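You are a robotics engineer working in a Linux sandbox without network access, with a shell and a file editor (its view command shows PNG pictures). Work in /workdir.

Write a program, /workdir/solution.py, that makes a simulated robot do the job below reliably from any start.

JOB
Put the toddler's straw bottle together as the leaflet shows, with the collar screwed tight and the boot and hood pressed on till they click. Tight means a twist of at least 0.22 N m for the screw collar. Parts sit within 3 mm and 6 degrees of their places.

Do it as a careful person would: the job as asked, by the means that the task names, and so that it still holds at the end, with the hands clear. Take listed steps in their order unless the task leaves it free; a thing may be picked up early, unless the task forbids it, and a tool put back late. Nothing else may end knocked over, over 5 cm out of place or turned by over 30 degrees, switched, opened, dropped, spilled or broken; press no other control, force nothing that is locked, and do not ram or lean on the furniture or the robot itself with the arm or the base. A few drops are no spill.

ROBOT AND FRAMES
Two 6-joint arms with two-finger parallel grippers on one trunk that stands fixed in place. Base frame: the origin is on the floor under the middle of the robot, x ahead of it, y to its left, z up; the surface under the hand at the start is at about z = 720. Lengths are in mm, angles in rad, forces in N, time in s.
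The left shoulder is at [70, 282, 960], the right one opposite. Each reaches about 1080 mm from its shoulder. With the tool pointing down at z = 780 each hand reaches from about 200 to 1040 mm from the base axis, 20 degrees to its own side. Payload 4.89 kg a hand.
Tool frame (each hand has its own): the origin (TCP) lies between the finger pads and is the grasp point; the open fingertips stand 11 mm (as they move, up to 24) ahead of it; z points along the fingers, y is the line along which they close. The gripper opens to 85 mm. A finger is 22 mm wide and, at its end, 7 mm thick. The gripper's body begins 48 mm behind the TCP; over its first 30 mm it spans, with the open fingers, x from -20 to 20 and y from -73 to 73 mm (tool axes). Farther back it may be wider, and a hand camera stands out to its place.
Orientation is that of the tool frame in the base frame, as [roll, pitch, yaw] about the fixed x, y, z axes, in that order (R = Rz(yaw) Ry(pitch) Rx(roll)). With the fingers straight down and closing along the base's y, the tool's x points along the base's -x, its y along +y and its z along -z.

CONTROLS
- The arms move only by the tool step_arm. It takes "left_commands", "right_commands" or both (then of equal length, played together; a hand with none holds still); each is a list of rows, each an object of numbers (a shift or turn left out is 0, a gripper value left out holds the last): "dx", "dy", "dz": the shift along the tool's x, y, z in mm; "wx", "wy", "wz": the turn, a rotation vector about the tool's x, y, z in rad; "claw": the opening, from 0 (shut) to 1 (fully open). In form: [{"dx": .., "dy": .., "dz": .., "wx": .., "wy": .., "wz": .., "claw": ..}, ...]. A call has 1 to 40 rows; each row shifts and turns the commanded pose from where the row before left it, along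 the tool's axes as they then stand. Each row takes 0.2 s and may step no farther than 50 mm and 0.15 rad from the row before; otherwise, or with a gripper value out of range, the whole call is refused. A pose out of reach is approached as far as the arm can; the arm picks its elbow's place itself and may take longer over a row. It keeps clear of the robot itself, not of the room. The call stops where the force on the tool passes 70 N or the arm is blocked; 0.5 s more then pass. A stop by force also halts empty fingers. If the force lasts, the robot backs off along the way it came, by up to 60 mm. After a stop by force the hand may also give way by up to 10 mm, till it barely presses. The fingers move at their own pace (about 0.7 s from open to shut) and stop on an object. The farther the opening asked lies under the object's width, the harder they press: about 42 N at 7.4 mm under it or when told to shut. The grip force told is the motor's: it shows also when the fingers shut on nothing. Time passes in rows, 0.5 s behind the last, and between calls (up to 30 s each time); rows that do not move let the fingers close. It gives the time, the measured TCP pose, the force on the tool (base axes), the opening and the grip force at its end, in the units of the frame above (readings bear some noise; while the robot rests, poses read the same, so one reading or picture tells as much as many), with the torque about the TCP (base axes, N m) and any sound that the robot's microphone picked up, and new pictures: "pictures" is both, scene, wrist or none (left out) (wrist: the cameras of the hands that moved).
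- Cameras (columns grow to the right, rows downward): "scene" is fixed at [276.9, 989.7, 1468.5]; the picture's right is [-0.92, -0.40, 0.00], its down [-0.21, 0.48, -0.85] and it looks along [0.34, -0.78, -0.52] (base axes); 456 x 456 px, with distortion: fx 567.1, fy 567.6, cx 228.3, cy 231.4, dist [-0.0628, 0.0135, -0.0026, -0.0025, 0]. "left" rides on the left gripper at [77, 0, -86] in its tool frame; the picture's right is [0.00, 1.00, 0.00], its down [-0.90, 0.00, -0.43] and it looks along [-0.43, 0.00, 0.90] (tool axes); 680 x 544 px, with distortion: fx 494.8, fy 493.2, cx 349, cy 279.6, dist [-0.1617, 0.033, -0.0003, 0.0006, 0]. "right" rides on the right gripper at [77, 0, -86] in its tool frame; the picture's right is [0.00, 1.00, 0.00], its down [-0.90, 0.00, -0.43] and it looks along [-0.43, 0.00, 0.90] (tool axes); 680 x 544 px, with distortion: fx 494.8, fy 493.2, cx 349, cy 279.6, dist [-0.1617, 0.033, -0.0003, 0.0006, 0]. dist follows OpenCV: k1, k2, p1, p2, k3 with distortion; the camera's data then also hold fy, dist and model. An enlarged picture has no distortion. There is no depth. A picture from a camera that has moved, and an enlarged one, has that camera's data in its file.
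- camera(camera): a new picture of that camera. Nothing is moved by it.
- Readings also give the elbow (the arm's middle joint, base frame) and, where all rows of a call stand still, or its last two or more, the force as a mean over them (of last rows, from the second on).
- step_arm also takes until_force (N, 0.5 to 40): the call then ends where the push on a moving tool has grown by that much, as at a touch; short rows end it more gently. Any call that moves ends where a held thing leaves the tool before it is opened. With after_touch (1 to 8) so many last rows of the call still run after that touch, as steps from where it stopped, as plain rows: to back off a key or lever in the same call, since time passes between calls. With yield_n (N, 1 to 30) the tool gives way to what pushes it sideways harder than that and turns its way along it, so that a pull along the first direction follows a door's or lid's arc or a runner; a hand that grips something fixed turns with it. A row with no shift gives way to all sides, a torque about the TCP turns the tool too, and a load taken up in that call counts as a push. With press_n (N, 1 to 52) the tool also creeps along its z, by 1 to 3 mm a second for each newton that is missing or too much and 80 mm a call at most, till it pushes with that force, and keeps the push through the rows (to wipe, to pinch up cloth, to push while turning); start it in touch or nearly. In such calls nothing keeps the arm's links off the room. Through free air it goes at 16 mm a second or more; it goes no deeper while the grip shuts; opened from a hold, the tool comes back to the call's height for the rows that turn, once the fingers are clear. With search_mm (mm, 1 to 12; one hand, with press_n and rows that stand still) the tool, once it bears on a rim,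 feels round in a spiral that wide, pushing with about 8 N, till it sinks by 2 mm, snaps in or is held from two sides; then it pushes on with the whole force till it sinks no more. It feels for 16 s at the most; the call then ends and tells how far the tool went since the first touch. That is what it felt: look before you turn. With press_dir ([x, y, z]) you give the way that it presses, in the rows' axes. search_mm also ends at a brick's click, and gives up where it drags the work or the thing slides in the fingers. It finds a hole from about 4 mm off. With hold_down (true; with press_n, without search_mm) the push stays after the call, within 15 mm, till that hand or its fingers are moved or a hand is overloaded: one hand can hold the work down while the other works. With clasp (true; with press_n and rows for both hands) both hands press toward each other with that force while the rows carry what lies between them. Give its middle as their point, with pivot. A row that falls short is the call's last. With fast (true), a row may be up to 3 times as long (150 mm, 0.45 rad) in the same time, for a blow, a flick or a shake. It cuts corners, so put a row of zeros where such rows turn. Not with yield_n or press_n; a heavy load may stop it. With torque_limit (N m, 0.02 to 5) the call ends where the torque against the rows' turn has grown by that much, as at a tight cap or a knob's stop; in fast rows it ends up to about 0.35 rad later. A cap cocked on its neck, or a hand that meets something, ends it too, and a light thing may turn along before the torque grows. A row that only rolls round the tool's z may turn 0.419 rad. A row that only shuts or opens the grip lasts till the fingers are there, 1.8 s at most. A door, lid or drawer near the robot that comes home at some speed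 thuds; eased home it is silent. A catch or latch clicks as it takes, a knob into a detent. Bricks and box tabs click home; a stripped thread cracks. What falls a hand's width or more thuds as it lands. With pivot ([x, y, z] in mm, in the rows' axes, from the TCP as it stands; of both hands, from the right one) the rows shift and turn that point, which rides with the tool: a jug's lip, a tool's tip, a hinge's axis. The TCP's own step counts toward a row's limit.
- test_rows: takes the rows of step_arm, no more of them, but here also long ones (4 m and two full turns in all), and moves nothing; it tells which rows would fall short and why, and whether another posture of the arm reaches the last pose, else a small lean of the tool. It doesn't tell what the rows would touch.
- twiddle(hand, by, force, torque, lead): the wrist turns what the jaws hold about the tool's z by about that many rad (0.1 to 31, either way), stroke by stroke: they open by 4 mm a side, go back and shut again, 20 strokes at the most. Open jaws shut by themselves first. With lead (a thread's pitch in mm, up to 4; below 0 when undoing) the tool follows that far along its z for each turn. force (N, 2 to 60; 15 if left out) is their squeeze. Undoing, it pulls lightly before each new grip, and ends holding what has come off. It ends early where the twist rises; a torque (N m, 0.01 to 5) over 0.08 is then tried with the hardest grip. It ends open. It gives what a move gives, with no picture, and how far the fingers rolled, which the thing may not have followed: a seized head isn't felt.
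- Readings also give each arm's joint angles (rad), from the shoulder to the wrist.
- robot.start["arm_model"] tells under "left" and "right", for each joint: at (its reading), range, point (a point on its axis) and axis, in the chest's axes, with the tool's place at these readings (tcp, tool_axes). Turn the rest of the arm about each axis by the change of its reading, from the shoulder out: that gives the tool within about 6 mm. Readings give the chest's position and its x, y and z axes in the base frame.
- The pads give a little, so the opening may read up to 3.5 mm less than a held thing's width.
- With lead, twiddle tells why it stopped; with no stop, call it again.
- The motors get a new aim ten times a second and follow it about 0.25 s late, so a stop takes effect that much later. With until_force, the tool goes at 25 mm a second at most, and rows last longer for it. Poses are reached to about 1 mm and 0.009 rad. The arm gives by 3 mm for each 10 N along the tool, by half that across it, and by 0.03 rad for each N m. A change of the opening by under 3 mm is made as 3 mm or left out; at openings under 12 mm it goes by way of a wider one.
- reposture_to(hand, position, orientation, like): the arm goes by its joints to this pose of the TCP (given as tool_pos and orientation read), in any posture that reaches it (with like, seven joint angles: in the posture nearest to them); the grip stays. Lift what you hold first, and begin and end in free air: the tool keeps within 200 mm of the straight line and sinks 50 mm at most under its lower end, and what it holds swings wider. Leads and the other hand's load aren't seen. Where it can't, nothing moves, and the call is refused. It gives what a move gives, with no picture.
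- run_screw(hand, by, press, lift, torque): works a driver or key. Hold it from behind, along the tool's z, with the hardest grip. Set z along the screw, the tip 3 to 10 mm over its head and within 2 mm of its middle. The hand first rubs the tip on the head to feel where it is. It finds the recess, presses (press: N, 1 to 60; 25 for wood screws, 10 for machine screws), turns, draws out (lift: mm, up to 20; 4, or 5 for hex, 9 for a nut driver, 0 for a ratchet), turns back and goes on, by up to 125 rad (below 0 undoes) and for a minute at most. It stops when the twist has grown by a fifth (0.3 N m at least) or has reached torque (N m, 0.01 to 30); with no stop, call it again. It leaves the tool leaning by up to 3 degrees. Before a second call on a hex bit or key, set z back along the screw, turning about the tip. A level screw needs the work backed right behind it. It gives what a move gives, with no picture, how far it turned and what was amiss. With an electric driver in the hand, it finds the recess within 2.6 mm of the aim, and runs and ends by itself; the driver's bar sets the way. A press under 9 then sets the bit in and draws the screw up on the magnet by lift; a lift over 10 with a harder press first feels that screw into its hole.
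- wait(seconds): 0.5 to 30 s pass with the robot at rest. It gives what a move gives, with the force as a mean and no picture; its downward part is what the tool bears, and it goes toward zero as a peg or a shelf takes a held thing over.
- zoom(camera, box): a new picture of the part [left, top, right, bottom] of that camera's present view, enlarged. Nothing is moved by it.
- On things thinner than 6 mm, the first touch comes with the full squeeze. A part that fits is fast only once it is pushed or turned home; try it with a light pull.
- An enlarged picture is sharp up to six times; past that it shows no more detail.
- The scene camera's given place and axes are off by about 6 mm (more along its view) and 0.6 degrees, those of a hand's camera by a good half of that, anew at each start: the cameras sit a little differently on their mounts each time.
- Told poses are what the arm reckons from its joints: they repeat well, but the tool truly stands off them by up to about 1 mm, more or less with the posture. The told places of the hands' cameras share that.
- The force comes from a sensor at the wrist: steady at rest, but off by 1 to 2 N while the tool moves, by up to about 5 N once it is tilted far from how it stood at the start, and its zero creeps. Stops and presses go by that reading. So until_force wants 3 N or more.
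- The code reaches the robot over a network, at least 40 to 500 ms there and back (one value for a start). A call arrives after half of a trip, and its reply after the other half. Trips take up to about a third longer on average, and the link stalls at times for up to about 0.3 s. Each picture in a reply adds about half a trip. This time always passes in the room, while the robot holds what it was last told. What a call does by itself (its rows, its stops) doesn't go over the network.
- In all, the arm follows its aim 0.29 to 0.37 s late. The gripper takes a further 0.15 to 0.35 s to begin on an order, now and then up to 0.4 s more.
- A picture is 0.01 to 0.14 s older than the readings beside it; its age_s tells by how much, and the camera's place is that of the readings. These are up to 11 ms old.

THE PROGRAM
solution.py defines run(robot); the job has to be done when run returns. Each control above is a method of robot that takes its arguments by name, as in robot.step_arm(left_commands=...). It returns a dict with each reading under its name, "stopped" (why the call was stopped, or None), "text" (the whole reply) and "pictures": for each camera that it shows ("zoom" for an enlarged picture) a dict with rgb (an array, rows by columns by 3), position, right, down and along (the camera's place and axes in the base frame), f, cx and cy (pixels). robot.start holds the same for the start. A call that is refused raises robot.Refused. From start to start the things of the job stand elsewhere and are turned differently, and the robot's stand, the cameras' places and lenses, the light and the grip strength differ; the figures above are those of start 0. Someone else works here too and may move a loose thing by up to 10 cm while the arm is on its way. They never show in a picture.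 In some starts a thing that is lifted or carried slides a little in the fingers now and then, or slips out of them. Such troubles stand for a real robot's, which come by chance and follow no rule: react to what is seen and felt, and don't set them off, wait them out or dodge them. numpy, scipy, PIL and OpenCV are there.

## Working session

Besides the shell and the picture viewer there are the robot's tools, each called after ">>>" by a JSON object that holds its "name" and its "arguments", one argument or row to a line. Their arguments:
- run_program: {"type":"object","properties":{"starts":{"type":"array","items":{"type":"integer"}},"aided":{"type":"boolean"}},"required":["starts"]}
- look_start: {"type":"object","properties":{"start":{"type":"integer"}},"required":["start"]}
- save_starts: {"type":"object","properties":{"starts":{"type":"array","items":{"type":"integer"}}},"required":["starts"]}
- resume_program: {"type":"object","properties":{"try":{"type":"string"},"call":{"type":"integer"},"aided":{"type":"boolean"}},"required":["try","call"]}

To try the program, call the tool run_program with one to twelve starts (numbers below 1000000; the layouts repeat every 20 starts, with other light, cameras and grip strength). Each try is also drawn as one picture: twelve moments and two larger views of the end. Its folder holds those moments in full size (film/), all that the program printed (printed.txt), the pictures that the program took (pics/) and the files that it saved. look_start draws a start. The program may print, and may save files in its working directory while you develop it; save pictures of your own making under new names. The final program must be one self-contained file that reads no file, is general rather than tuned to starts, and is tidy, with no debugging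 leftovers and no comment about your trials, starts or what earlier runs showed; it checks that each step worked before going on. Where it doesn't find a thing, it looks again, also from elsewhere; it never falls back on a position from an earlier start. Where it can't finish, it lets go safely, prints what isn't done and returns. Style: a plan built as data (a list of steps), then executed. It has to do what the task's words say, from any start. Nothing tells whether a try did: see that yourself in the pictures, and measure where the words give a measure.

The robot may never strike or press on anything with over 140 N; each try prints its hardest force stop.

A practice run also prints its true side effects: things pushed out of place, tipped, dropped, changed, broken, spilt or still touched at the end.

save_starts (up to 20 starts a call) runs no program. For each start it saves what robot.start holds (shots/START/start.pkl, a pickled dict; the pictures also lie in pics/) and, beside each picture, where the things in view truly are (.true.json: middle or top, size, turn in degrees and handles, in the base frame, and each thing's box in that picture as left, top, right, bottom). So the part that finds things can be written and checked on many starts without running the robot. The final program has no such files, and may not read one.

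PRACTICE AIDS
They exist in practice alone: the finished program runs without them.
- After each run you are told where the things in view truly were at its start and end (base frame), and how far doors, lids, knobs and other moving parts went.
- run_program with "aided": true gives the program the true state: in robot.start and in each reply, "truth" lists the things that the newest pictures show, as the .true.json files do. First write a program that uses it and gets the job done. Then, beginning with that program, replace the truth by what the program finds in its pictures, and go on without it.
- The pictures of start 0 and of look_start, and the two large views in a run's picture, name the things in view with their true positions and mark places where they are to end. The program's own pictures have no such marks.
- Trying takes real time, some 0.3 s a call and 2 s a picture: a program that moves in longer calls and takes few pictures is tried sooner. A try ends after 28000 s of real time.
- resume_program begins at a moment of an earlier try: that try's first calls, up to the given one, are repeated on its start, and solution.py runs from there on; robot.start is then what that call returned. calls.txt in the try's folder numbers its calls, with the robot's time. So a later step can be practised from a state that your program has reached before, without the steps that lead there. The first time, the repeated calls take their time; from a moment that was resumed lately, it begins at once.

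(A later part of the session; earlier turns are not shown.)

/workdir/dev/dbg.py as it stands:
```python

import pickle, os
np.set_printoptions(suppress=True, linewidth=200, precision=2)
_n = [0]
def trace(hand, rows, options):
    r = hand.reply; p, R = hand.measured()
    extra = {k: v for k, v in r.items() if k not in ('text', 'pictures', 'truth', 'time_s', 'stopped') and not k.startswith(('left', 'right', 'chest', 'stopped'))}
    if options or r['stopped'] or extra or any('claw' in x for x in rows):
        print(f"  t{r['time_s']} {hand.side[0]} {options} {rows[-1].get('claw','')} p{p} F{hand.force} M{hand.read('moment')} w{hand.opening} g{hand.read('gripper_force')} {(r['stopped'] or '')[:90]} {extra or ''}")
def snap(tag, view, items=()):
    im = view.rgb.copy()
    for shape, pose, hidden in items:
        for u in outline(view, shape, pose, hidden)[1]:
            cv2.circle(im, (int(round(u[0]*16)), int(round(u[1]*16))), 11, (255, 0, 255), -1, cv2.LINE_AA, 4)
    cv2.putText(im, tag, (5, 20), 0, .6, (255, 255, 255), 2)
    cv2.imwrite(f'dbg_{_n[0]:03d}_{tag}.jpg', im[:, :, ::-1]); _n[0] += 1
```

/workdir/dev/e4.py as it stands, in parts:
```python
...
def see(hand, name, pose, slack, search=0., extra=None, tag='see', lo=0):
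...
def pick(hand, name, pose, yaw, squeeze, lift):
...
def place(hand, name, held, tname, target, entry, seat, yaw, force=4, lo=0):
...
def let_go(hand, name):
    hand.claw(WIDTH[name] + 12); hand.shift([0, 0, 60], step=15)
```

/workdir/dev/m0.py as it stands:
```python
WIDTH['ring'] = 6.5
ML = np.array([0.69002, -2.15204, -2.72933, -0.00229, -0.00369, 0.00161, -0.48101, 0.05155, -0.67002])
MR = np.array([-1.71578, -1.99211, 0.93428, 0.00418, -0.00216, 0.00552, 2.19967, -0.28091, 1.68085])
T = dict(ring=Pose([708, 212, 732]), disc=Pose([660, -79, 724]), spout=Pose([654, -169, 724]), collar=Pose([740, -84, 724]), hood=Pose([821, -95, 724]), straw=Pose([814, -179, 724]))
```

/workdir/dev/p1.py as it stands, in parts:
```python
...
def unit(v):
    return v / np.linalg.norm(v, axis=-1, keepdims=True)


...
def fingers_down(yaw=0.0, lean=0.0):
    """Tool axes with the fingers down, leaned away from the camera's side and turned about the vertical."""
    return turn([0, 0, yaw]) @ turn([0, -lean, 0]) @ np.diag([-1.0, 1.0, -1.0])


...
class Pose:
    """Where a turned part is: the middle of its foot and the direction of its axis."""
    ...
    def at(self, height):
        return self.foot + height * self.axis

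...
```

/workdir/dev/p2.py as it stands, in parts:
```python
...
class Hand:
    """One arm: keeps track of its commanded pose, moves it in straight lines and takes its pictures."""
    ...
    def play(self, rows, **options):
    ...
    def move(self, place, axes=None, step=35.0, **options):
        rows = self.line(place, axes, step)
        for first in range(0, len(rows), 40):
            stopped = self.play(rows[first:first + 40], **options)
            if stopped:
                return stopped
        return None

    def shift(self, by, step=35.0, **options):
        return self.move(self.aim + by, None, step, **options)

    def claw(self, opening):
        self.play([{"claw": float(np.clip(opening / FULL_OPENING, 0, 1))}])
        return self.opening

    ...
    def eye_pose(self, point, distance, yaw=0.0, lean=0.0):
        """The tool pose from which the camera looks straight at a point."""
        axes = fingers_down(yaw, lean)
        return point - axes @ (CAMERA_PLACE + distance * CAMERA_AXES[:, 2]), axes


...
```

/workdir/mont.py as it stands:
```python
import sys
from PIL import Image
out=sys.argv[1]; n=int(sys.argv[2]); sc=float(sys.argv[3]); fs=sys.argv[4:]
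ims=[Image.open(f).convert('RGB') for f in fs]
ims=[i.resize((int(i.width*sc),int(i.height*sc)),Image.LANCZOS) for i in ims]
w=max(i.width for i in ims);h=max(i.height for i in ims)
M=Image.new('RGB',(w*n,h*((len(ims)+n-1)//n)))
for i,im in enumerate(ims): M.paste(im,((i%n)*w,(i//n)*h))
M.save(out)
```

```bash
cd /workdir/runs/016_start0 && cat printed.txt | grep -v '0.72941' | sed -e "s/{'press_n': 5, 'torque_limit': 0.1}//" | cut -c1-200 | head -42; tail -1 calls.txt;  python3 /workdir/mont.py /tmp/m.png 3 0.7 dbg_00[0-4]* film/11*
```

```text
  t376.9 r {} 0.7529411764705882 p[654.3  79.2 873.7] F[-0.2 -0.4  0. ] M[0.07, -0.03, 0.0] w64.7 g0.0  
  t380.0 l {} 0.7411764705882353 p[ 450.3  379.4 1001.2] F[-0.1 -0.5  0.7] M[0.07, -0.02, -0.02] w63.2 g0.1  
a [580.3  98.8 906. ] [0.37, 0.613, 0.0, 2.279, 3.986, 1.667, 0.051]
  t388.2 l {'until_force': 5}  p[580.2  98.7 805.5] F[ 1.4 -2.9  0. ] M[0.13, 0.16, 0.28] w63.2 g0.0  
see boot [653.69  79.52 719.73] d [-0.91  1.22 -0.27] axis [0.78 0.58] sup 0.56
see bottle [653.44  79.44 725.04] d [-1.16  1.14  0.04] axis [-0.32 -0.6 ] sup 0.52
  t393.2 l {'until_force': 4}  p[646.9  81.5 805.7] F[ 0.7 -3.2 -0.2] M[0.15, 0.12, 0.31] w63.2 g0.0  
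  t395.4 l {} 0.47058823529411764 p[646.8  81.3 806. ] F[ 1.3 -3.4  0.2] M[0.16, 0.17, 0.28] w53.6 g41.9  
held [('bottle bo', [655.0, 79.0, 733.0], 164.0), ('handle ri', [655.0, 80.0, 803.0], -105.0), ('toddler b', [655.0, 79.0, 790.0], -101.0), ('screw col', [655.0, 80.0, 863.0], -6.0)]
see collar [654.62  79.49 847.61] d [0.52 0.09 0.11] axis [-0.42  3.88] sup 0.84
  t404.8 r {} 0.35294117647058826 p[654.7  79.5 875.7] F[ 0.1 -0.7  0.9] M[0.09, -0.04, 0.01] w52.0 g41.5  
  t411.4 r   p[654.7  80.  873.9] F[-1.4 -0.5  3.4] M[-0.06, -0.35, 0.04] w52.0 g41.1  
stroke 0 total 3.00 [('bottle bo', [655.0, 79.0, 733.0], 164.0), ('handle ri', [655.0, 80.0, 803.0], -105.0), ('toddler b', [655.0, 79.0, 790.0], -101.0), ('screw col', [655.0, 79.0, 861.0], -178.0)]
see collar [654.72  79.6  845.67] d [ 0.11  0.11 -1.94] axis [0.49 2.5 ] sup 0.8
  t423.0 r {} 0.35294117647058826 p[654.8  79.8 874.7] F[ 0.  -0.6  0.3] M[0.08, -0.04, 0.02] w51.5 g41.7  
  t428.9 r   p[654.8  79.6 872.7] F[-1.3 -0.6  5.8] M[-0.03, 0.0, 0.04] w51.5 g41.4  
stroke 1 total 6.00 [('bottle bo', [655.0, 79.0, 733.0], 164.0), ('handle ri', [655.0, 80.0, 803.0], -105.0), ('toddler b', [655.0, 79.0, 790.0], -101.0), ('screw col', [655.0, 80.0, 859.0], 10.0)]
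see collar [654.69  79.74 843.79] d [-0.03  0.14 -1.88] axis [-0.11  2.13] sup 0.83
  t440.8 r {} 0.35294117647058826 p[654.8  79.9 872.1] F[-0.1 -0.7  0.8] M[0.12, -0.1, 0.01] w51.5 g41.8  
  t446.6 r   p[654.7  79.8 870.4] F[-1.9 -2.5  3.4] M[-0.08, -0.45, 0.05] w51.5 g41.9  
stroke 2 total 9.00 [('bottle bo', [654.0, 80.0, 733.0], 164.0), ('handle ri', [655.0, 80.0, 803.0], -105.0), ('toddler b', [654.0, 80.0, 790.0], -101.0), ('screw col', [654.0, 80.0, 857.0], -162.0)]
see collar [654.65  79.6  841.93] d [-0.05 -0.15 -1.86] axis [-1.03  2.27] sup 0.81
  t458.7 r {} 0.35294117647058826 p[654.7  79.7 870.8] F[ 0.5 -0.3  0.8] M[0.05, 0.0, -0.01] w52.0 g41.3  
  t466.3 r   p[654.7  79.7 868.9] F[-1.3 -0.9  5.8] M[0.04, 0.27, 0.04] w52.0 g41.8  
stroke 3 total 11.99 [('bottle bo', [655.0, 80.0, 733.0], 164.0), ('handle ri', [655.0, 80.0, 803.0], -105.0), ('toddler b', [655.0, 80.0, 790.0], -101.0), ('screw col', [655.0, 80.0, 856.0], 26.0)]
see collar [654.81  79.56 839.94] d [ 0.16 -0.03 -2.  ] axis [-1.63  2.75] sup 0.78
  t477.9 r {} 0.35294117647058826 p[654.5  79.7 868.2] F[-0.5  0.  -0.2] M[0.11, -0.1, -0.01] w51.5 g41.5  
  t479.9 r   p[654.6  79.7 867.8] F[-0.4 -0.5  1.4] M[0.15, 0.14, -0.13] w51.5 g41.4 stopped in row 6 (right hand): the torque grew by the amount asked; the commanded pose is  
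stroke 4 total 12.44 [('bottle bo', [655.0, 79.0, 733.0], 164.0), ('handle ri', [655.0, 80.0, 803.0], -104.0), ('toddler b', [655.0, 79.0, 790.0], -100.0), ('screw col', [655.0, 79.0, 855.0], 1.0)]
1.037 [0.0, 0.01, 0.18] [ 0.1 -0.3  0.6] [0.09, 0.05, 0.06] None None
 [('bottle bo', [655.0, 79.0, 733.0], 164.0), ('handle ri', [655.0, 80.0, 803.0], -105.0), ('toddler b', [655.0, 79.0, 790.0], -101.0), ('screw col', [655.0, 79.0, 855.0], 0.0)]
1.004 [0.06, -0.04, 0.15] [-0.4 -0.9  0. ] [0.06, 0.06, 0.07] None None
0.978 [0.05, -0.05, 0.2] [-0.1 -0.4 -0.1] [0.12, 0.11, 0.07] None None
0.948 [0.05, -0.04, 0.21] [-0.2 -0.4 -0.1] [0.04, 0.07, 0.0] None None
0.918 [-0.01, 0.03, 0.23] [ 0.1 -0.2 -0.1] [0.08, 0.04, 0.0] None None
 [('bottle bo', [655.0, 79.0, 733.0], 164.0), ('handle ri', [655.0, 79.0, 803.0], -105.0), ('toddler b', [655.0, 79.0, 790.0], -101.0), ('screw col', [655.0, 79.0, 855.0], -7.0)]
0.889 [0.04, 0.07, 0.29] [ 0.1 -0.5 -0.2] [0.04, -0.08, -0.08] None None
0.861 [0.09, 0.0, 0.32] [ 0.  -0.5 -0.2] [0.05, 0.05, -0.1] None None
0.831 [0.07, -0.09, 0.45] [-0.2 -0.7 -0.3] [0.11, 0.14, -0.21] None None
0.806 [0.0, -0.25, 0.47] [-0.6 -0.3  0. ] [0.14, 0.25, -0.27] None None
 [('bottle bo', [655.0, 79.0, 733.0], 163.0), ('handle ri', [655.0, 79.0, 803.0], -105.0), ('toddler b', [655.0, 79.0, 790.0], -101.0), ('screw col', [655.0, 79.0, 855.0], -13.0)]
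0.777 [0.07, -0.04, 0.49] [ 0.  -0.5  0. ] [0.03, 0.03, -0.35] None None
304 506.1 s camera
```

View /tmp/m.png

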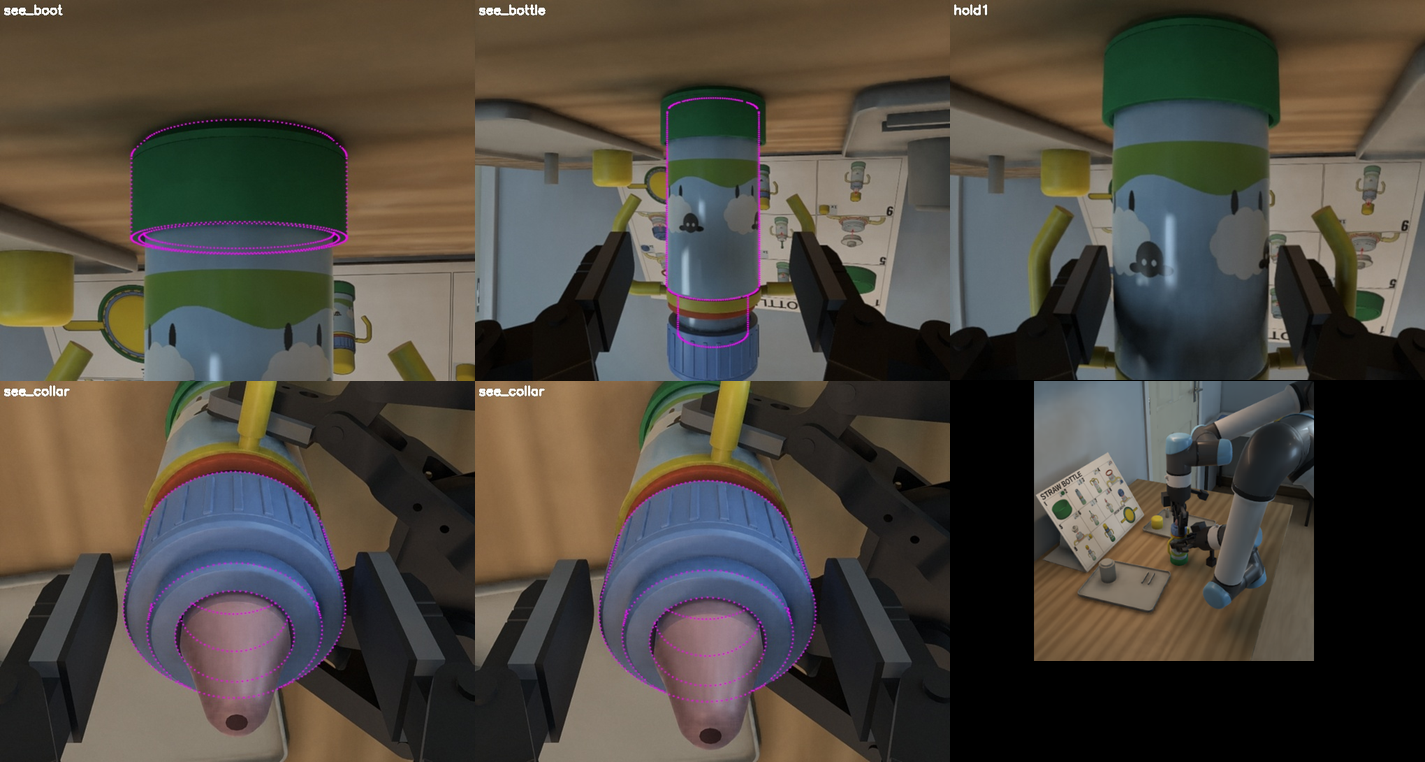

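```bash
cd /workdir && grep -n . runs/016_start0/calls.txt | tail -22 | head -14 && cat > dev/r14.py <<'EOF'
def run(robot):
    L = Hand(robot, 'left'); R = Hand(robot, 'right'); L.mount = ML; R.mount = MR
    R.claw(64); R.shift([0, 0, 70])
    ahead = unit(L.axes[:, 2] * [1, 1, 0])
    L.claw(63); L.shift(-70 * ahead, step=15); L.shift([0, 0, 100]); L.move((450, 380, 1000), fingers_down())
    collar = Pose([654.8, 79.5, 839.5])
    held, _ = pick(R, 'hood', T['hood'], 0, 4, 30)
    collar, held, z0 = place(R, 'hood', held, 'collar', collar, 62, 26, 0, force=4)
    let_go(R, 'hood'); R.claw(70)
    hood, _ = see(R, 'hood', Pose(collar.at(29)), [2, 2, 3, .03, .03], 2)
    R.claw(0); R.move(hood.at(43 + 24 + 8), fingers_down()); R.shift([0, 0, -14], step=2, until_force=4)
    for f in (15, 25, 35, 42, 50):
        R.play([{'dz': 0}] * 8, press_n=f)
        if 'heard' in R.reply: break
    R.shift([0, 0, 20], step=5); R.claw(70); R.shift([0, 0, 20])
    hood, _ = see(R, 'hood', Pose(collar.at(26)), [2, 2, 3, .03, .03], 2)
    R.shift([0, 0, 60])
EOF
cat dev/p1.py dev/p2.py dev/dbg.py dev/e4.py dev/m0.py dev/r14.py > solution.py
```

```text
283:283 477.9 s step_arm
284:284 479.9 s step_arm
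285:285 480.2 s camera
286:286 482.0 s step_arm
287:287 482.4 s camera
288:288 484.2 s step_arm
289:289 485.9 s step_arm
290:290 487.6 s step_arm
291:291 489.3 s step_arm
292:292 489.6 s camera
293:293 491.5 s step_arm
294:294 493.1 s step_arm
295:295 494.8 s step_arm
296:296 496.4 s step_arm
```

>>> {"name": "resume_program", "arguments": {
  "try": "016_start0",
  "call": 294,
  "aided": true
}}

```text
start 0: the program ran to its end; ended at 564 s after 43 calls; force stops 0; side effects: none; picture: runs/017_start0/film.png
truly, at the start (base frame, mm): bottle boot middle [654.0, 79.0, 733.0], turned 163.0 degrees; handle ring middle [830.0, 258.0, 760.0], turned -85.0 degrees; neck ring middle [708.0, 212.0, 734.0], turned 5.0 degrees; straw disc middle [660.0, -79.0, 736.0], turned -4.0 degrees; valve straw middle [814.0, -179.0, 795.0], turned -4.0 degrees; drinking spout middle [654.0, -169.0, 745.0], turned -4.0 degrees; toddler bottle middle [700.0, 307.0, 789.0], turned -85.0 degrees; screw collar middle [740.0, -84.0, 740.0], turned -4.0 degrees; spout hood middle [821.0, -95.0, 745.0], turned -4.0 degrees; lid parts tray middle [737.0, -129.0, 742.0], turned -94.0 degrees; straw bottle tray middle [764.0, 262.0, 756.0], turned -85.0 degrees
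truly, at the end (base frame, mm): bottle boot middle [655.0, 80.0, 733.0], turned 164.0 degrees; handle ring middle [656.0, 80.0, 803.0], turned -104.0 degrees; neck ring middle [655.0, 79.0, 837.0], turned -11.0 degrees; toddler bottle middle [655.0, 80.0, 790.0], turned -101.0 degrees; screw collar middle [655.0, 80.0, 855.0], turned -10.0 degrees; spout hood middle [655.0, 80.0, 887.0], turned -10.0 degrees; straw bottle tray middle [764.0, 262.0, 756.0], turned -85.0 degrees; lid parts tray middle [737.0, -129.0, 742.0], turned -94.0 degrees; straw bottle leaflet middle [1010.0, 50.0, 853.0], turned -90.0 degrees
12, 0.06, 0.28] w63.2 g0.1  
  t511.7 r {} 0.7905882352941177 p[819.5 -96.8 959.9] F[-0.1 -0.1  0. ] M[0.0, -0.03, 0.0] w67.6 g0.1  
see hood [820.93 -94.73 724.52] d [-0.07  0.27  0.52] axis [-1.01  0.56] sup 1.0
  t515.9 r {} 0.6941176470588235 p[821.  -95.3 842.4] F[ 0.1 -0.1  0.4] M[0.02, -0.01, 0.02] w59.5 g0.1  
  t519.4 r {'until_force': 6}  p[820.9 -94.9 758.1] F[-0.4 -0.1  0.3] M[0.0, -0.07, 0.01] w59.5 g0.1  
  t521.0 r {} 0.5058823529411764 p[820.9 -94.9 758.2] F[-0.3 -0.2  0.5] M[0.02, -0.07, 0.0] w46.8 g20.0  
expected [-0.03 -0.02 33.18] [ 0.  0. -1.]
held hood [820.99 -94.94 754.3 ] d [ 0.07 -0.21 -0.22] axis [-7.99  2.56] sup 0.99
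   held [-0.06 -0.38 32.28] [ 5.95 -1.07] tool-aim [-0.02  0.26 -1.12]
target collar [654.44  79.55 839.47] d [-0.36  0.05 -0.03] axis [0.26 0.16] sup 0.79
held hood [655.08  79.6  909.92] d [ 0.62  0.03 -1.55] axis [-11.83   1.91] sup 0.99
   held [-1.23 -0.43 32.39] [19.77  0.88] tool-aim [-0.48  0.09 -1.44]
near collar [654.25  79.62 839.48] d [-0.19  0.06  0.01] axis [0.32 0.17] sup 0.95
err [-0.51 -0.12 -6.44] axis [-11.72   2.  ]
held hood [654.68  79.41 903.72] d [-0.45  0.02 -1.2 ] axis [-11.59   1.54] sup 0.99
   held [-1.21 -0.44 32.4 ] [19.39  0.68] tool-aim [-0.36  0.03 -1.18]
left [-0.22  0.15 -0.25]
  t539.6 r {'until_force': 4}  p[654.   79.5 900.5] F[-0.2 -0.3  1.6] M[0.05, -0.02, 0.01] w46.3 g18.3 stopped in row 22 (right hand): the force on the tool changed by as much as was asked; the 
foot over target foot 27.14851164617687 seat 26
  t541.3 r {} 0.6941176470588235 p[654.   79.4 900.5] F[-0.3 -0.2  0.3] M[0.04, -0.05, 0.02] w59.5 g0.1  
  t544.8 r {} 0.8235294117647058 p[654.1  79.3 960.6] F[ 0.3 -0.3 -0.2] M[0.06, 0.04, -0.01] w70.5 g0.0  
see hood [654.61  79.04 866.87] d [ 0.16 -0.52 -1.6 ] axis [-0.1  -0.16] sup 1.0
  t547.7 r {} 0.0 p[654.1  79.4 960.6] F[ 0.1 -0.1 -0.3] M[0.03, 0.0, 0.0] w0.0 g33.6  
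  t551.3 r {'until_force': 4}  p[654.   79.5 934.1] F[-0.1  0.1  1.5] M[-0.02, -0.04, 0.01] w0.0 g33.9 stopped in row 7 (right hand): the force on the tool changed by as much as was asked; the  
  t553.9 r {'press_n': 15}  p[654.7  79.7 933.7] F[-2.8  0.  15.3] M[-0.03, 0.08, 0.02] w0.0 g32.3  
  t556.6 r {'press_n': 25}  p[654.3  79.8 932.7] F[-4.2 -1.3 24.9] M[-0.02, 0.21, 0.0] w0.0 g32.0  {'heard': 'snap'}
  t560.5 r {} 0.8235294117647058 p[654.2  79.2 938.8] F[-0.4 -0.6 -0.2] M[0.08, -0.07, 0.02] w70.5 g0.2  
see hood [654.92  79.45 865.72] d [ 0.47 -0.11  0.25] axis [ 0.58 -0.39] sup 1.0
```

```bash
cd /workdir/runs/017_start0 && cat printed.txt | cut -c1-170 | head -24; tail -1 calls.txt;  python3 /workdir/mont.py /tmp/m.png 3 0.6 dbg_00[1-7]* film/11*
```

```text
  t495.9 r {} 0.7529411764705882 p[654.8  79.5 867.7] F[ 0.  -0.4 -0.2] M[0.06, -0.01, 0.01] w64.5 g0.0  
  t499.1 l {} 0.7411764705882353 p[646.8  81.4 805.9] F[ 0.5 -2.7 -0.4] M[0.12, 0.06, 0.28] w63.2 g0.1  
  t511.7 r {} 0.7905882352941177 p[819.5 -96.8 959.9] F[-0.1 -0.1  0. ] M[0.0, -0.03, 0.0] w67.6 g0.1  
see hood [820.93 -94.73 724.52] d [-0.07  0.27  0.52] axis [-1.01  0.56] sup 1.0
  t515.9 r {} 0.6941176470588235 p[821.  -95.3 842.4] F[ 0.1 -0.1  0.4] M[0.02, -0.01, 0.02] w59.5 g0.1  
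  t519.4 r {'until_force': 6}  p[820.9 -94.9 758.1] F[-0.4 -0.1  0.3] M[0.0, -0.07, 0.01] w59.5 g0.1  
  t521.0 r {} 0.5058823529411764 p[820.9 -94.9 758.2] F[-0.3 -0.2  0.5] M[0.02, -0.07, 0.0] w46.8 g20.0  
expected [-0.03 -0.02 33.18] [ 0.  0. -1.]
held hood [820.99 -94.94 754.3 ] d [ 0.07 -0.21 -0.22] axis [-7.99  2.56] sup 0.99
   held [-0.06 -0.38 32.28] [ 5.95 -1.07] tool-aim [-0.02  0.26 -1.12]
target collar [654.44  79.55 839.47] d [-0.36  0.05 -0.03] axis [0.26 0.16] sup 0.79
held hood [655.08  79.6  909.92] d [ 0.62  0.03 -1.55] axis [-11.83   1.91] sup 0.99
   held [-1.23 -0.43 32.39] [19.77  0.88] tool-aim [-0.48  0.09 -1.44]
near collar [654.25  79.62 839.48] d [-0.19  0.06  0.01] axis [0.32 0.17] sup 0.95
err [-0.51 -0.12 -6.44] axis [-11.72   2.  ]
held hood [654.68  79.41 903.72] d [-0.45  0.02 -1.2 ] axis [-11.59   1.54] sup 0.99
   held [-1.21 -0.44 32.4 ] [19.39  0.68] tool-aim [-0.36  0.03 -1.18]
left [-0.22  0.15 -0.25]
  t539.6 r {'until_force': 4}  p[654.   79.5 900.5] F[-0.2 -0.3  1.6] M[0.05, -0.02, 0.01] w46.3 g18.3 stopped in row 22 (right hand): the force on the tool changed by as
foot over target foot 27.14851164617687 seat 26
  t541.3 r {} 0.6941176470588235 p[654.   79.4 900.5] F[-0.3 -0.2  0.3] M[0.04, -0.05, 0.02] w59.5 g0.1  
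  t544.8 r {} 0.8235294117647058 p[654.1  79.3 960.6] F[ 0.3 -0.3 -0.2] M[0.06, 0.04, -0.01] w70.5 g0.0  
see hood [654.61  79.04 866.87] d [ 0.16 -0.52 -1.6 ] axis [-0.1  -0.16] sup 1.0
  t547.7 r {} 0.0 p[654.1  79.4 960.6] F[ 0.1 -0.1 -0.3] M[0.03, 0.0, 0.0] w0.0 g33.6  
337 563.8 s step_arm
```

View /tmp/m.png

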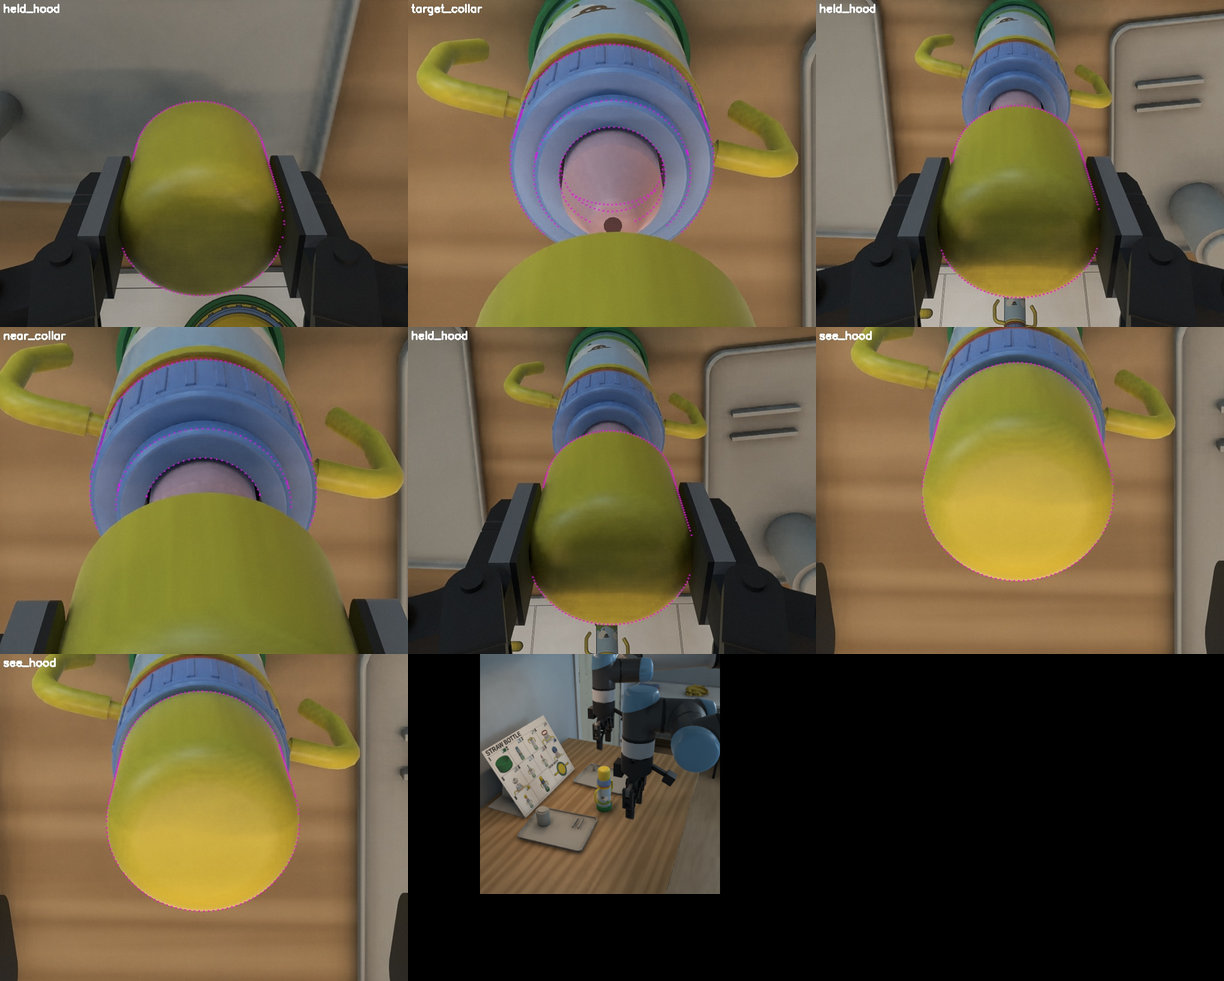

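```bash
cd /workdir && cat > dev/r15.py <<'EOF'
def run(robot):
    L = Hand(robot, 'left'); R = Hand(robot, 'right'); out = []
    print(L.aim, R.aim)
    for hand, other, s, y in ((R, L, -1, -80), (L, R, 1, 200)):
        other.move(np.r_[other.aim[:2], 1060]); other.move((430, -s * 380, 1060), fingers_down())
        hand.move(np.r_[hand.aim[:2], 1060])
        hand.move(*hand.eye_pose(np.array([720., y, 720]), 450, 0, -.3))
        out.append((hand.side, robot.camera(camera=hand.side)['pictures'][hand.side]))
    pickle.dump((out, robot.start['truth']), open('data.pkl', 'wb'))
EOF
cat dev/p1.py dev/p2.py dev/dbg.py dev/r15.py > solution.py
```

```text
(no output)
```

>>> {"name": "run_program", "arguments": {
  "starts": [1,2,3,4,5,6,7,8,9,10,11,12],
  "aided": true
}}

```text
start 1: the program ran to its end; ended at 15 s after 10 calls; force stops 0; side effects: none; picture: runs/018_start1/film.png
truly, at the start (base frame, mm): bottle boot middle [679.0, 22.0, 733.0], turned -142.0 degrees; handle ring middle [829.0, 206.0, 760.0], turned -85.0 degrees; neck ring middle [708.0, 161.0, 734.0], turned 5.0 degrees; straw disc middle [668.0, -155.0, 736.0], turned 3.0 degrees; valve straw middle [833.0, -237.0, 795.0], turned 3.0 degrees; drinking spout middle [673.0, -244.0, 745.0], turned 3.0 degrees; toddler bottle middle [700.0, 256.0, 789.0], turned -85.0 degrees; screw collar middle [748.0, -151.0, 740.0], turned 3.0 degrees; spout hood middle [830.0, -152.0, 745.0], turned 3.0 degrees; lid parts tray middle [750.0, -196.0, 742.0], turned -87.0 degrees; straw bottle tray middle [764.0, 211.0, 756.0], turned -85.0 degrees
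truly, at the end (base frame, mm): bottle boot middle [679.0, 22.0, 733.0], turned -142.0 degrees; handle ring middle [829.0, 206.0, 760.0], turned -85.0 degrees; neck ring middle [708.0, 161.0, 734.0], turned 5.0 degrees; straw disc middle [668.0, -155.0, 736.0], turned 3.0 degrees; valve straw middle [833.0, -237.0, 795.0], turned 3.0 degrees; drinking spout middle [673.0, -244.0, 745.0], turned 3.0 degrees; toddler bottle middle [700.0, 256.0, 789.0], turned -85.0 degrees; screw collar middle [748.0, -151.0, 740.0], turned 3.0 degrees; spout hood middle [830.0, -152.0, 745.0], turned 3.0 degrees; straw bottle tray middle [764.0, 211.0, 756.0], turned -85.0 degrees; straw bottle leaflet middle [1010.0, 0.0, 853.0], turned -90.0 degrees
[ 527.4  190.  1074.8] [ 687.5 -305.2 1011.2]

start 2: the program ran to its end; ended at 16 s after 10 calls; force stops 0; side effects: none; picture: runs/018_start2/film.png
truly, at the start (base frame, mm): bottle boot middle [658.0, 25.0, 733.0], turned -5.0 degrees; handle ring middle [805.0, 219.0, 760.0], turned -83.0 degrees; neck ring middle [685.0, 169.0, 734.0], turned 7.0 degrees; straw disc middle [655.0, -166.0, 736.0], turned -1.0 degrees; valve straw middle [814.0, -258.0, 795.0], turned -1.0 degrees; drinking spout middle [654.0, -256.0, 745.0], turned -1.0 degrees; toddler bottle middle [673.0, 263.0, 789.0], turned -83.0 degrees; screw collar middle [735.0, -167.0, 740.0], turned -1.0 degrees; spout hood middle [817.0, -173.0, 745.0], turned -1.0 degrees; lid parts tray middle [734.0, -212.0, 742.0], turned -91.0 degrees; straw bottle tray middle [739.0, 221.0, 756.0], turned -83.0 degrees
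truly, at the end (base frame, mm): bottle boot middle [658.0, 25.0, 733.0], turned -5.0 degrees; handle ring middle [805.0, 219.0, 760.0], turned -83.0 degrees; neck ring middle [685.0, 169.0, 734.0], turned 7.0 degrees; straw disc middle [655.0, -166.0, 736.0], turned -1.0 degrees; valve straw middle [814.0, -258.0, 795.0], turned -1.0 degrees; drinking spout middle [654.0, -256.0, 745.0], turned -1.0 degrees; toddler bottle middle [673.0, 263.0, 789.0], turned -83.0 degrees; screw collar middle [735.0, -167.0, 740.0], turned -1.0 degrees; spout hood middle [817.0, -173.0, 745.0], turned -1.0 degrees; straw bottle tray middle [739.0, 221.0, 756.0], turned -83.0 degrees
[687.1 357.  993. ] [ 592.6 -294.5  975.3]

start 3: the program ran to its end; ended at 17 s after 10 calls; force stops 0; side effects: none; picture: runs/018_start3/film.png
truly, at the start (base frame, mm): bottle boot middle [696.0, 2.0, 733.0], turned -52.0 degrees; handle ring middle [820.0, 204.0, 760.0], turned -84.0 degrees; neck ring middle [700.0, 155.0, 734.0], turned 6.0 degrees; straw disc middle [656.0, -121.0, 736.0], turned -15.0 degrees; valve straw middle [786.0, -251.0, 795.0], turned -15.0 degrees; drinking spout middle [632.0, -208.0, 745.0], turned -15.0 degrees; toddler bottle middle [689.0, 249.0, 789.0], turned -84.0 degrees; screw collar middle [733.0, -143.0, 740.0], turned -15.0 degrees; spout hood middle [811.0, -169.0, 745.0], turned -15.0 degrees; lid parts tray middle [721.0, -186.0, 742.0], turned -105.0 degrees; straw bottle tray middle [755.0, 206.0, 756.0], turned -84.0 degrees
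truly, at the end (base frame, mm): bottle boot middle [696.0, 2.0, 733.0], turned -52.0 degrees; handle ring middle [820.0, 204.0, 760.0], turned -84.0 degrees; neck ring middle [700.0, 155.0, 734.0], turned 6.0 degrees; straw disc middle [656.0, -121.0, 736.0], turned -15.0 degrees; valve straw middle [786.0, -251.0, 795.0], turned -15.0 degrees; drinking spout middle [632.0, -208.0, 745.0], turned -15.0 degrees; toddler bottle middle [689.0, 249.0, 789.0], turned -84.0 degrees; screw collar middle [733.0, -143.0, 740.0], turned -15.0 degrees; spout hood middle [811.0, -169.0, 745.0], turned -15.0 degrees; straw bottle tray middle [755.0, 206.0, 756.0], turned -84.0 degrees; straw bottle leaflet middle [1006.0, -1.0, 853.0], turned -91.0 degrees
[ 662.1  328.5 1031.8] [ 603.7 -203.6  972.4]

start 4: the program ran to its end; ended at 15 s after 10 calls; force stops 0; side effects: none; picture: runs/018_start4/film.png
truly, at the start (base frame, mm): bottle boot middle [613.0, 139.0, 733.0], turned -169.0 degrees; handle ring middle [765.0, 297.0, 760.0], turned -92.0 degrees; neck ring middle [639.0, 266.0, 734.0], turned -2.0 degrees; straw disc middle [615.0, -68.0, 736.0], turned 0.0 degrees; valve straw middle [775.0, -159.0, 795.0], turned 0.0 degrees; drinking spout middle [615.0, -158.0, 745.0], turned 0.0 degrees; toddler bottle middle [642.0, 361.0, 789.0], turned -92.0 degrees; screw collar middle [695.0, -68.0, 740.0], turned 0.0 degrees; spout hood middle [777.0, -74.0, 745.0], turned 0.0 degrees; straw bottle tray middle [700.0, 309.0, 756.0], turned -92.0 degrees; lid parts tray middle [695.0, -113.0, 742.0], turned -90.0 degrees
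truly, at the end (base frame, mm): bottle boot middle [613.0, 139.0, 733.0], turned -169.0 degrees; handle ring middle [765.0, 297.0, 760.0], turned -92.0 degrees; neck ring middle [639.0, 266.0, 734.0], turned -2.0 degrees; straw disc middle [615.0, -68.0, 736.0], turned 0.0 degrees; valve straw middle [775.0, -159.0, 795.0], turned 0.0 degrees; drinking spout middle [615.0, -158.0, 745.0], turned 0.0 degrees; toddler bottle middle [642.0, 361.0, 789.0], turned -92.0 degrees; screw collar middle [695.0, -68.0, 740.0], turned 0.0 degrees; spout hood middle [777.0, -74.0, 745.0], turned 0.0 degrees; straw bottle tray middle [700.0, 309.0, 756.0], turned -92.0 degrees; straw bottle leaflet middle [951.0, 67.0, 853.0], turned -88.0 degrees
[642.8 408.9 973.6] [ 533.5 -171.5 1048.1]

start 5: the program ran to its end; ended at 16 s after 10 calls; force stops 0; side effects: none; picture: runs/018_start5/film.png
truly, at the start (base frame, mm): bottle boot middle [694.0, 55.0, 733.0], turned 82.0 degrees; handle ring middle [868.0, 248.0, 760.0], turned -94.0 degrees; neck ring middle [741.0, 221.0, 734.0], turned -4.0 degrees; straw disc middle [717.0, -99.0, 736.0], turned -3.0 degrees; valve straw middle [873.0, -196.0, 795.0], turned -3.0 degrees; drinking spout middle [713.0, -189.0, 745.0], turned -3.0 degrees; toddler bottle middle [748.0, 316.0, 789.0], turned -94.0 degrees; screw collar middle [797.0, -103.0, 740.0], turned -3.0 degrees; spout hood middle [879.0, -111.0, 745.0], turned -3.0 degrees; lid parts tray middle [795.0, -148.0, 742.0], turned -93.0 degrees; straw bottle tray middle [804.0, 262.0, 756.0], turned -94.0 degrees
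truly, at the end (base frame, mm): bottle boot middle [694.0, 55.0, 733.0], turned 82.0 degrees; handle ring middle [868.0, 248.0, 760.0], turned -94.0 degrees; neck ring middle [741.0, 221.0, 734.0], turned -4.0 degrees; straw disc middle [717.0, -99.0, 736.0], turned -3.0 degrees; valve straw middle [873.0, -196.0, 795.0], turned -3.0 degrees; drinking spout middle [713.0, -189.0, 745.0], turned -3.0 degrees; toddler bottle middle [748.0, 316.0, 789.0], turned -94.0 degrees; screw collar middle [797.0, -103.0, 740.0], turned -3.0 degrees; spout hood middle [879.0, -111.0, 745.0], turned -3.0 degrees; straw bottle tray middle [804.0, 262.0, 756.0], turned -94.0 degrees; straw bottle leaflet middle [1062.0, 87.0, 853.0], turned -90.0 degrees
[ 566.6  264.8 1060.6] [ 635.  -273.5 1036.6]

start 6: the program ran to its end; ended at 17 s after 10 calls; force stops 0; side effects: none; picture: runs/018_start6/film.png
truly, at the start (base frame, mm): bottle boot middle [644.0, 69.0, 733.0], turned 115.0 degrees; handle ring middle [802.0, 257.0, 760.0], turned -86.0 degrees; neck ring middle [680.0, 213.0, 734.0], turned 4.0 degrees; straw disc middle [665.0, -96.0, 736.0], turned 0.0 degrees; valve straw middle [825.0, -187.0, 795.0], turned 0.0 degrees; drinking spout middle [665.0, -186.0, 745.0], turned 0.0 degrees; toddler bottle middle [672.0, 307.0, 789.0], turned -86.0 degrees; screw collar middle [745.0, -96.0, 740.0], turned 0.0 degrees; spout hood middle [827.0, -102.0, 745.0], turned 0.0 degrees; lid parts tray middle [745.0, -141.0, 742.0], turned -90.0 degrees; straw bottle tray middle [736.0, 262.0, 756.0], turned -86.0 degrees
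truly, at the end (base frame, mm): bottle boot middle [644.0, 69.0, 733.0], turned 115.0 degrees; handle ring middle [802.0, 257.0, 760.0], turned -86.0 degrees; neck ring middle [680.0, 213.0, 734.0], turned 4.0 degrees; straw disc middle [665.0, -96.0, 736.0], turned 0.0 degrees; valve straw middle [825.0, -187.0, 795.0], turned 0.0 degrees; drinking spout middle [665.0, -186.0, 745.0], turned 0.0 degrees; toddler bottle middle [672.0, 307.0, 789.0], turned -86.0 degrees; screw collar middle [745.0, -96.0, 740.0], turned 0.0 degrees; spout hood middle [827.0, -102.0, 745.0], turned 0.0 degrees; straw bottle tray middle [736.0, 262.0, 756.0], turned -86.0 degrees; straw bottle leaflet middle [992.0, 35.0, 853.0], turned -92.0 degrees
[ 508.6  235.6 1014.9] [ 637.  -217.9 1033.2]

start 7: the program ran to its end; ended at 15 s after 10 calls; force stops 0; side effects: none; picture: runs/018_start7/film.png
truly, at the start (base frame, mm): bottle boot middle [730.0, 126.0, 733.0], turned -113.0 degrees; handle ring middle [840.0, 312.0, 760.0], turned -79.0 degrees; neck ring middle [724.0, 254.0, 734.0], turned 11.0 degrees; straw disc middle [691.0, -45.0, 736.0], turned -2.0 degrees; valve straw middle [848.0, -140.0, 795.0], turned -2.0 degrees; drinking spout middle [688.0, -135.0, 745.0], turned -2.0 degrees; toddler bottle middle [706.0, 347.0, 789.0], turned -79.0 degrees; screw collar middle [771.0, -48.0, 740.0], turned -2.0 degrees; spout hood middle [853.0, -55.0, 745.0], turned -2.0 degrees; straw bottle tray middle [774.0, 310.0, 756.0], turned -79.0 degrees; lid parts tray middle [770.0, -93.0, 742.0], turned -92.0 degrees
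truly, at the end (base frame, mm): bottle boot middle [730.0, 126.0, 733.0], turned -113.0 degrees; handle ring middle [840.0, 312.0, 760.0], turned -79.0 degrees; neck ring middle [724.0, 254.0, 734.0], turned 11.0 degrees; straw disc middle [691.0, -45.0, 736.0], turned -2.0 degrees; valve straw middle [848.0, -140.0, 795.0], turned -2.0 degrees; drinking spout middle [688.0, -135.0, 745.0], turned -2.0 degrees; toddler bottle middle [706.0, 347.0, 789.0], turned -79.0 degrees; screw collar middle [771.0, -48.0, 740.0], turned -2.0 degrees; spout hood middle [853.0, -55.0, 745.0], turned -2.0 degrees; straw bottle tray middle [774.0, 310.0, 756.0], turned -79.0 degrees; straw bottle leaflet middle [1041.0, 149.0, 853.0], turned -92.0 degrees
[ 665.6  334.1 1046.8] [ 548.1 -117.7 1053.3]

start 8: the program ran to its end; ended at 18 s after 10 calls; force stops 0; side effects: none; picture: runs/018_start8/film.png
truly, at the start (base frame, mm): bottle boot middle [740.0, -37.0, 733.0], turned 74.0 degrees; handle ring middle [800.0, 179.0, 760.0], turned -85.0 degrees; neck ring middle [679.0, 134.0, 734.0], turned 5.0 degrees; straw disc middle [644.0, -153.0, 736.0], turned 0.0 degrees; valve straw middle [803.0, -245.0, 795.0], turned 0.0 degrees; drinking spout middle [644.0, -243.0, 745.0], turned 0.0 degrees; toddler bottle middle [671.0, 228.0, 789.0], turned -85.0 degrees; screw collar middle [724.0, -154.0, 740.0], turned 0.0 degrees; spout hood middle [806.0, -160.0, 745.0], turned 0.0 degrees; straw bottle tray middle [735.0, 183.0, 756.0], turned -85.0 degrees; lid parts tray middle [724.0, -199.0, 742.0], turned -90.0 degrees; straw bottle leaflet middle [988.0, 35.0, 853.0], turned -92.0 degrees
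truly, at the end (base frame, mm): bottle boot middle [740.0, -37.0, 733.0], turned 74.0 degrees; handle ring middle [800.0, 179.0, 760.0], turned -85.0 degrees; neck ring middle [679.0, 134.0, 734.0], turned 5.0 degrees; straw disc middle [644.0, -153.0, 736.0], turned 0.0 degrees; valve straw middle [803.0, -245.0, 795.0], turned 0.0 degrees; drinking spout middle [644.0, -243.0, 745.0], turned 0.0 degrees; toddler bottle middle [671.0, 228.0, 789.0], turned -85.0 degrees; screw collar middle [724.0, -154.0, 740.0], turned 0.0 degrees; spout hood middle [806.0, -160.0, 745.0], turned 0.0 degrees; straw bottle tray middle [735.0, 183.0, 756.0], turned -85.0 degrees; straw bottle leaflet middle [988.0, 35.0, 853.0], turned -92.0 degrees
[704.1 304.6 983.1] [ 658.9 -334.1 1069.3]

start 9: the program ran to its end; ended at 14 s after 10 calls; force stops 0; side effects: none; picture: runs/018_start9/film.png
truly, at the start (base frame, mm): bottle boot middle [743.0, 102.0, 733.0], turned 152.0 degrees; handle ring middle [846.0, 318.0, 760.0], turned -85.0 degrees; neck ring middle [725.0, 272.0, 734.0], turned 5.0 degrees; straw disc middle [707.0, -35.0, 736.0], turned -2.0 degrees; valve straw middle [864.0, -130.0, 795.0], turned -2.0 degrees; drinking spout middle [704.0, -125.0, 745.0], turned -2.0 degrees; toddler bottle middle [717.0, 367.0, 789.0], turned -85.0 degrees; screw collar middle [787.0, -37.0, 740.0], turned -2.0 degrees; spout hood middle [869.0, -45.0, 745.0], turned -2.0 degrees; straw bottle tray middle [781.0, 322.0, 756.0], turned -85.0 degrees; lid parts tray middle [785.0, -82.0, 742.0], turned -92.0 degrees
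truly, at the end (base frame, mm): bottle boot middle [743.0, 102.0, 733.0], turned 152.0 degrees; handle ring middle [846.0, 318.0, 760.0], turned -85.0 degrees; neck ring middle [725.0, 272.0, 734.0], turned 5.0 degrees; straw disc middle [707.0, -35.0, 736.0], turned -2.0 degrees; valve straw middle [864.0, -130.0, 795.0], turned -2.0 degrees; drinking spout middle [704.0, -125.0, 745.0], turned -2.0 degrees; toddler bottle middle [717.0, 367.0, 789.0], turned -85.0 degrees; screw collar middle [787.0, -37.0, 740.0], turned -2.0 degrees; spout hood middle [869.0, -45.0, 745.0], turned -2.0 degrees; straw bottle tray middle [781.0, 322.0, 756.0], turned -85.0 degrees; straw bottle leaflet middle [1037.0, 166.0, 853.0], turned -92.0 degrees; lid parts tray middle [785.0, -82.0, 742.0], turned -92.0 degrees
[ 529.6  318.3 1041.8] [ 530.1 -182.4 1059.1]

start 10: the program ran to its end; ended at 18 s after 10 calls; force stops 0; side effects: none; picture: runs/018_start10/film.png
truly, at the start (base frame, mm): bottle boot middle [687.0, 3.0, 733.0], turned 69.0 degrees; handle ring middle [801.0, 189.0, 760.0], turned -86.0 degrees; neck ring middle [679.0, 146.0, 734.0], turned 4.0 degrees; straw disc middle [647.0, -142.0, 736.0], turned 1.0 degrees; valve straw middle [809.0, -229.0, 795.0], turned 1.0 degrees; drinking spout middle [649.0, -232.0, 745.0], turned 1.0 degrees; toddler bottle middle [673.0, 241.0, 789.0], turned -86.0 degrees; screw collar middle [727.0, -140.0, 740.0], turned 1.0 degrees; spout hood middle [809.0, -144.0, 745.0], turned 1.0 degrees; lid parts tray middle [728.0, -185.0, 742.0], turned -89.0 degrees; straw bottle tray middle [736.0, 195.0, 756.0], turned -86.0 degrees
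truly, at the end (base frame, mm): bottle boot middle [687.0, 3.0, 733.0], turned 69.0 degrees; handle ring middle [801.0, 189.0, 760.0], turned -86.0 degrees; neck ring middle [679.0, 146.0, 734.0], turned 4.0 degrees; straw disc middle [647.0, -142.0, 736.0], turned 1.0 degrees; valve straw middle [809.0, -229.0, 795.0], turned 1.0 degrees; drinking spout middle [649.0, -232.0, 745.0], turned 1.0 degrees; toddler bottle middle [673.0, 241.0, 789.0], turned -86.0 degrees; screw collar middle [727.0, -140.0, 740.0], turned 1.0 degrees; spout hood middle [809.0, -144.0, 745.0], turned 1.0 degrees; straw bottle tray middle [736.0, 195.0, 756.0], turned -86.0 degrees; straw bottle leaflet middle [985.0, 74.0, 853.0], turned -91.0 degrees
[ 536.3  276.3 1055.8] [ 695.5 -280.1 1015. ]

start 11: the program ran to its end; ended at 17 s after 10 calls; force stops 0; side effects: none; picture: runs/018_start11/film.png
truly, at the start (base frame, mm): bottle boot middle [643.0, -21.0, 733.0], turned 45.0 degrees; handle ring middle [822.0, 181.0, 760.0], turned -85.0 degrees; neck ring middle [701.0, 134.0, 734.0], turned 5.0 degrees; straw disc middle [669.0, -146.0, 736.0], turned 0.0 degrees; valve straw middle [828.0, -236.0, 795.0], turned 0.0 degrees; drinking spout middle [668.0, -236.0, 745.0], turned 0.0 degrees; toddler bottle middle [692.0, 229.0, 789.0], turned -85.0 degrees; screw collar middle [749.0, -146.0, 740.0], turned 0.0 degrees; spout hood middle [831.0, -151.0, 745.0], turned 0.0 degrees; straw bottle tray middle [756.0, 185.0, 756.0], turned -85.0 degrees; lid parts tray middle [749.0, -191.0, 742.0], turned -90.0 degrees
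truly, at the end (base frame, mm): bottle boot middle [643.0, -21.0, 733.0], turned 45.0 degrees; handle ring middle [822.0, 181.0, 760.0], turned -85.0 degrees; neck ring middle [701.0, 134.0, 734.0], turned 5.0 degrees; straw disc middle [669.0, -146.0, 736.0], turned 0.0 degrees; valve straw middle [828.0, -236.0, 795.0], turned 0.0 degrees; drinking spout middle [668.0, -236.0, 745.0], turned 0.0 degrees; toddler bottle middle [692.0, 229.0, 789.0], turned -85.0 degrees; screw collar middle [749.0, -146.0, 740.0], turned 0.0 degrees; spout hood middle [831.0, -151.0, 745.0], turned 0.0 degrees; straw bottle tray middle [756.0, 185.0, 756.0], turned -85.0 degrees; straw bottle leaflet middle [1010.0, 0.0, 853.0], turned -90.0 degrees
[ 668.3  289.5 1066.4] [ 556.9 -207.5 1071.8]

start 12: the program ran to its end; ended at 16 s after 10 calls; force stops 0; side effects: none; picture: runs/018_start12/film.png
truly, at the start (base frame, mm): bottle boot middle [597.0, 79.0, 733.0], turned 151.0 degrees; handle ring middle [766.0, 291.0, 760.0], turned -77.0 degrees; neck ring middle [652.0, 228.0, 734.0], turned 13.0 degrees; straw disc middle [616.0, -75.0, 736.0], turned 3.0 degrees; valve straw middle [781.0, -156.0, 795.0], turned 3.0 degrees; drinking spout middle [621.0, -164.0, 745.0], turned 3.0 degrees; toddler bottle middle [631.0, 321.0, 789.0], turned -77.0 degrees; screw collar middle [696.0, -70.0, 740.0], turned 3.0 degrees; spout hood middle [778.0, -71.0, 745.0], turned 3.0 degrees; straw bottle tray middle [700.0, 286.0, 756.0], turned -77.0 degrees; lid parts tray middle [698.0, -115.0, 742.0], turned -87.0 degrees; straw bottle leaflet middle [960.0, 92.0, 853.0], turned -90.0 degrees
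truly, at the end (base frame, mm): bottle boot middle [597.0, 79.0, 733.0], turned 151.0 degrees; handle ring middle [766.0, 291.0, 760.0], turned -77.0 degrees; neck ring middle [652.0, 228.0, 734.0], turned 13.0 degrees; straw disc middle [616.0, -75.0, 736.0], turned 3.0 degrees; valve straw middle [781.0, -156.0, 795.0], turned 3.0 degrees; drinking spout middle [621.0, -164.0, 745.0], turned 3.0 degrees; toddler bottle middle [631.0, 321.0, 789.0], turned -77.0 degrees; screw collar middle [696.0, -70.0, 740.0], turned 3.0 degrees; spout hood middle [778.0, -71.0, 745.0], turned 3.0 degrees; straw bottle tray middle [700.0, 286.0, 756.0], turned -77.0 degrees; straw bottle leaflet middle [960.0, 92.0, 853.0], turned -90.0 degrees
[ 715.9  368.4 1013.7] [ 685.1 -260.1 1047.4]
```

```bash
cd /workdir && ls runs/018_start1/pics | head -4; python3 mont.py /tmp/m.png 4 0.5 $(for s in 1 3 4 5 8 11; do ls runs/018_start$s/pics/*.png | tail -2; done)
```

```text
000_left.json
000_left.png
000_right.json
000_right.png
```

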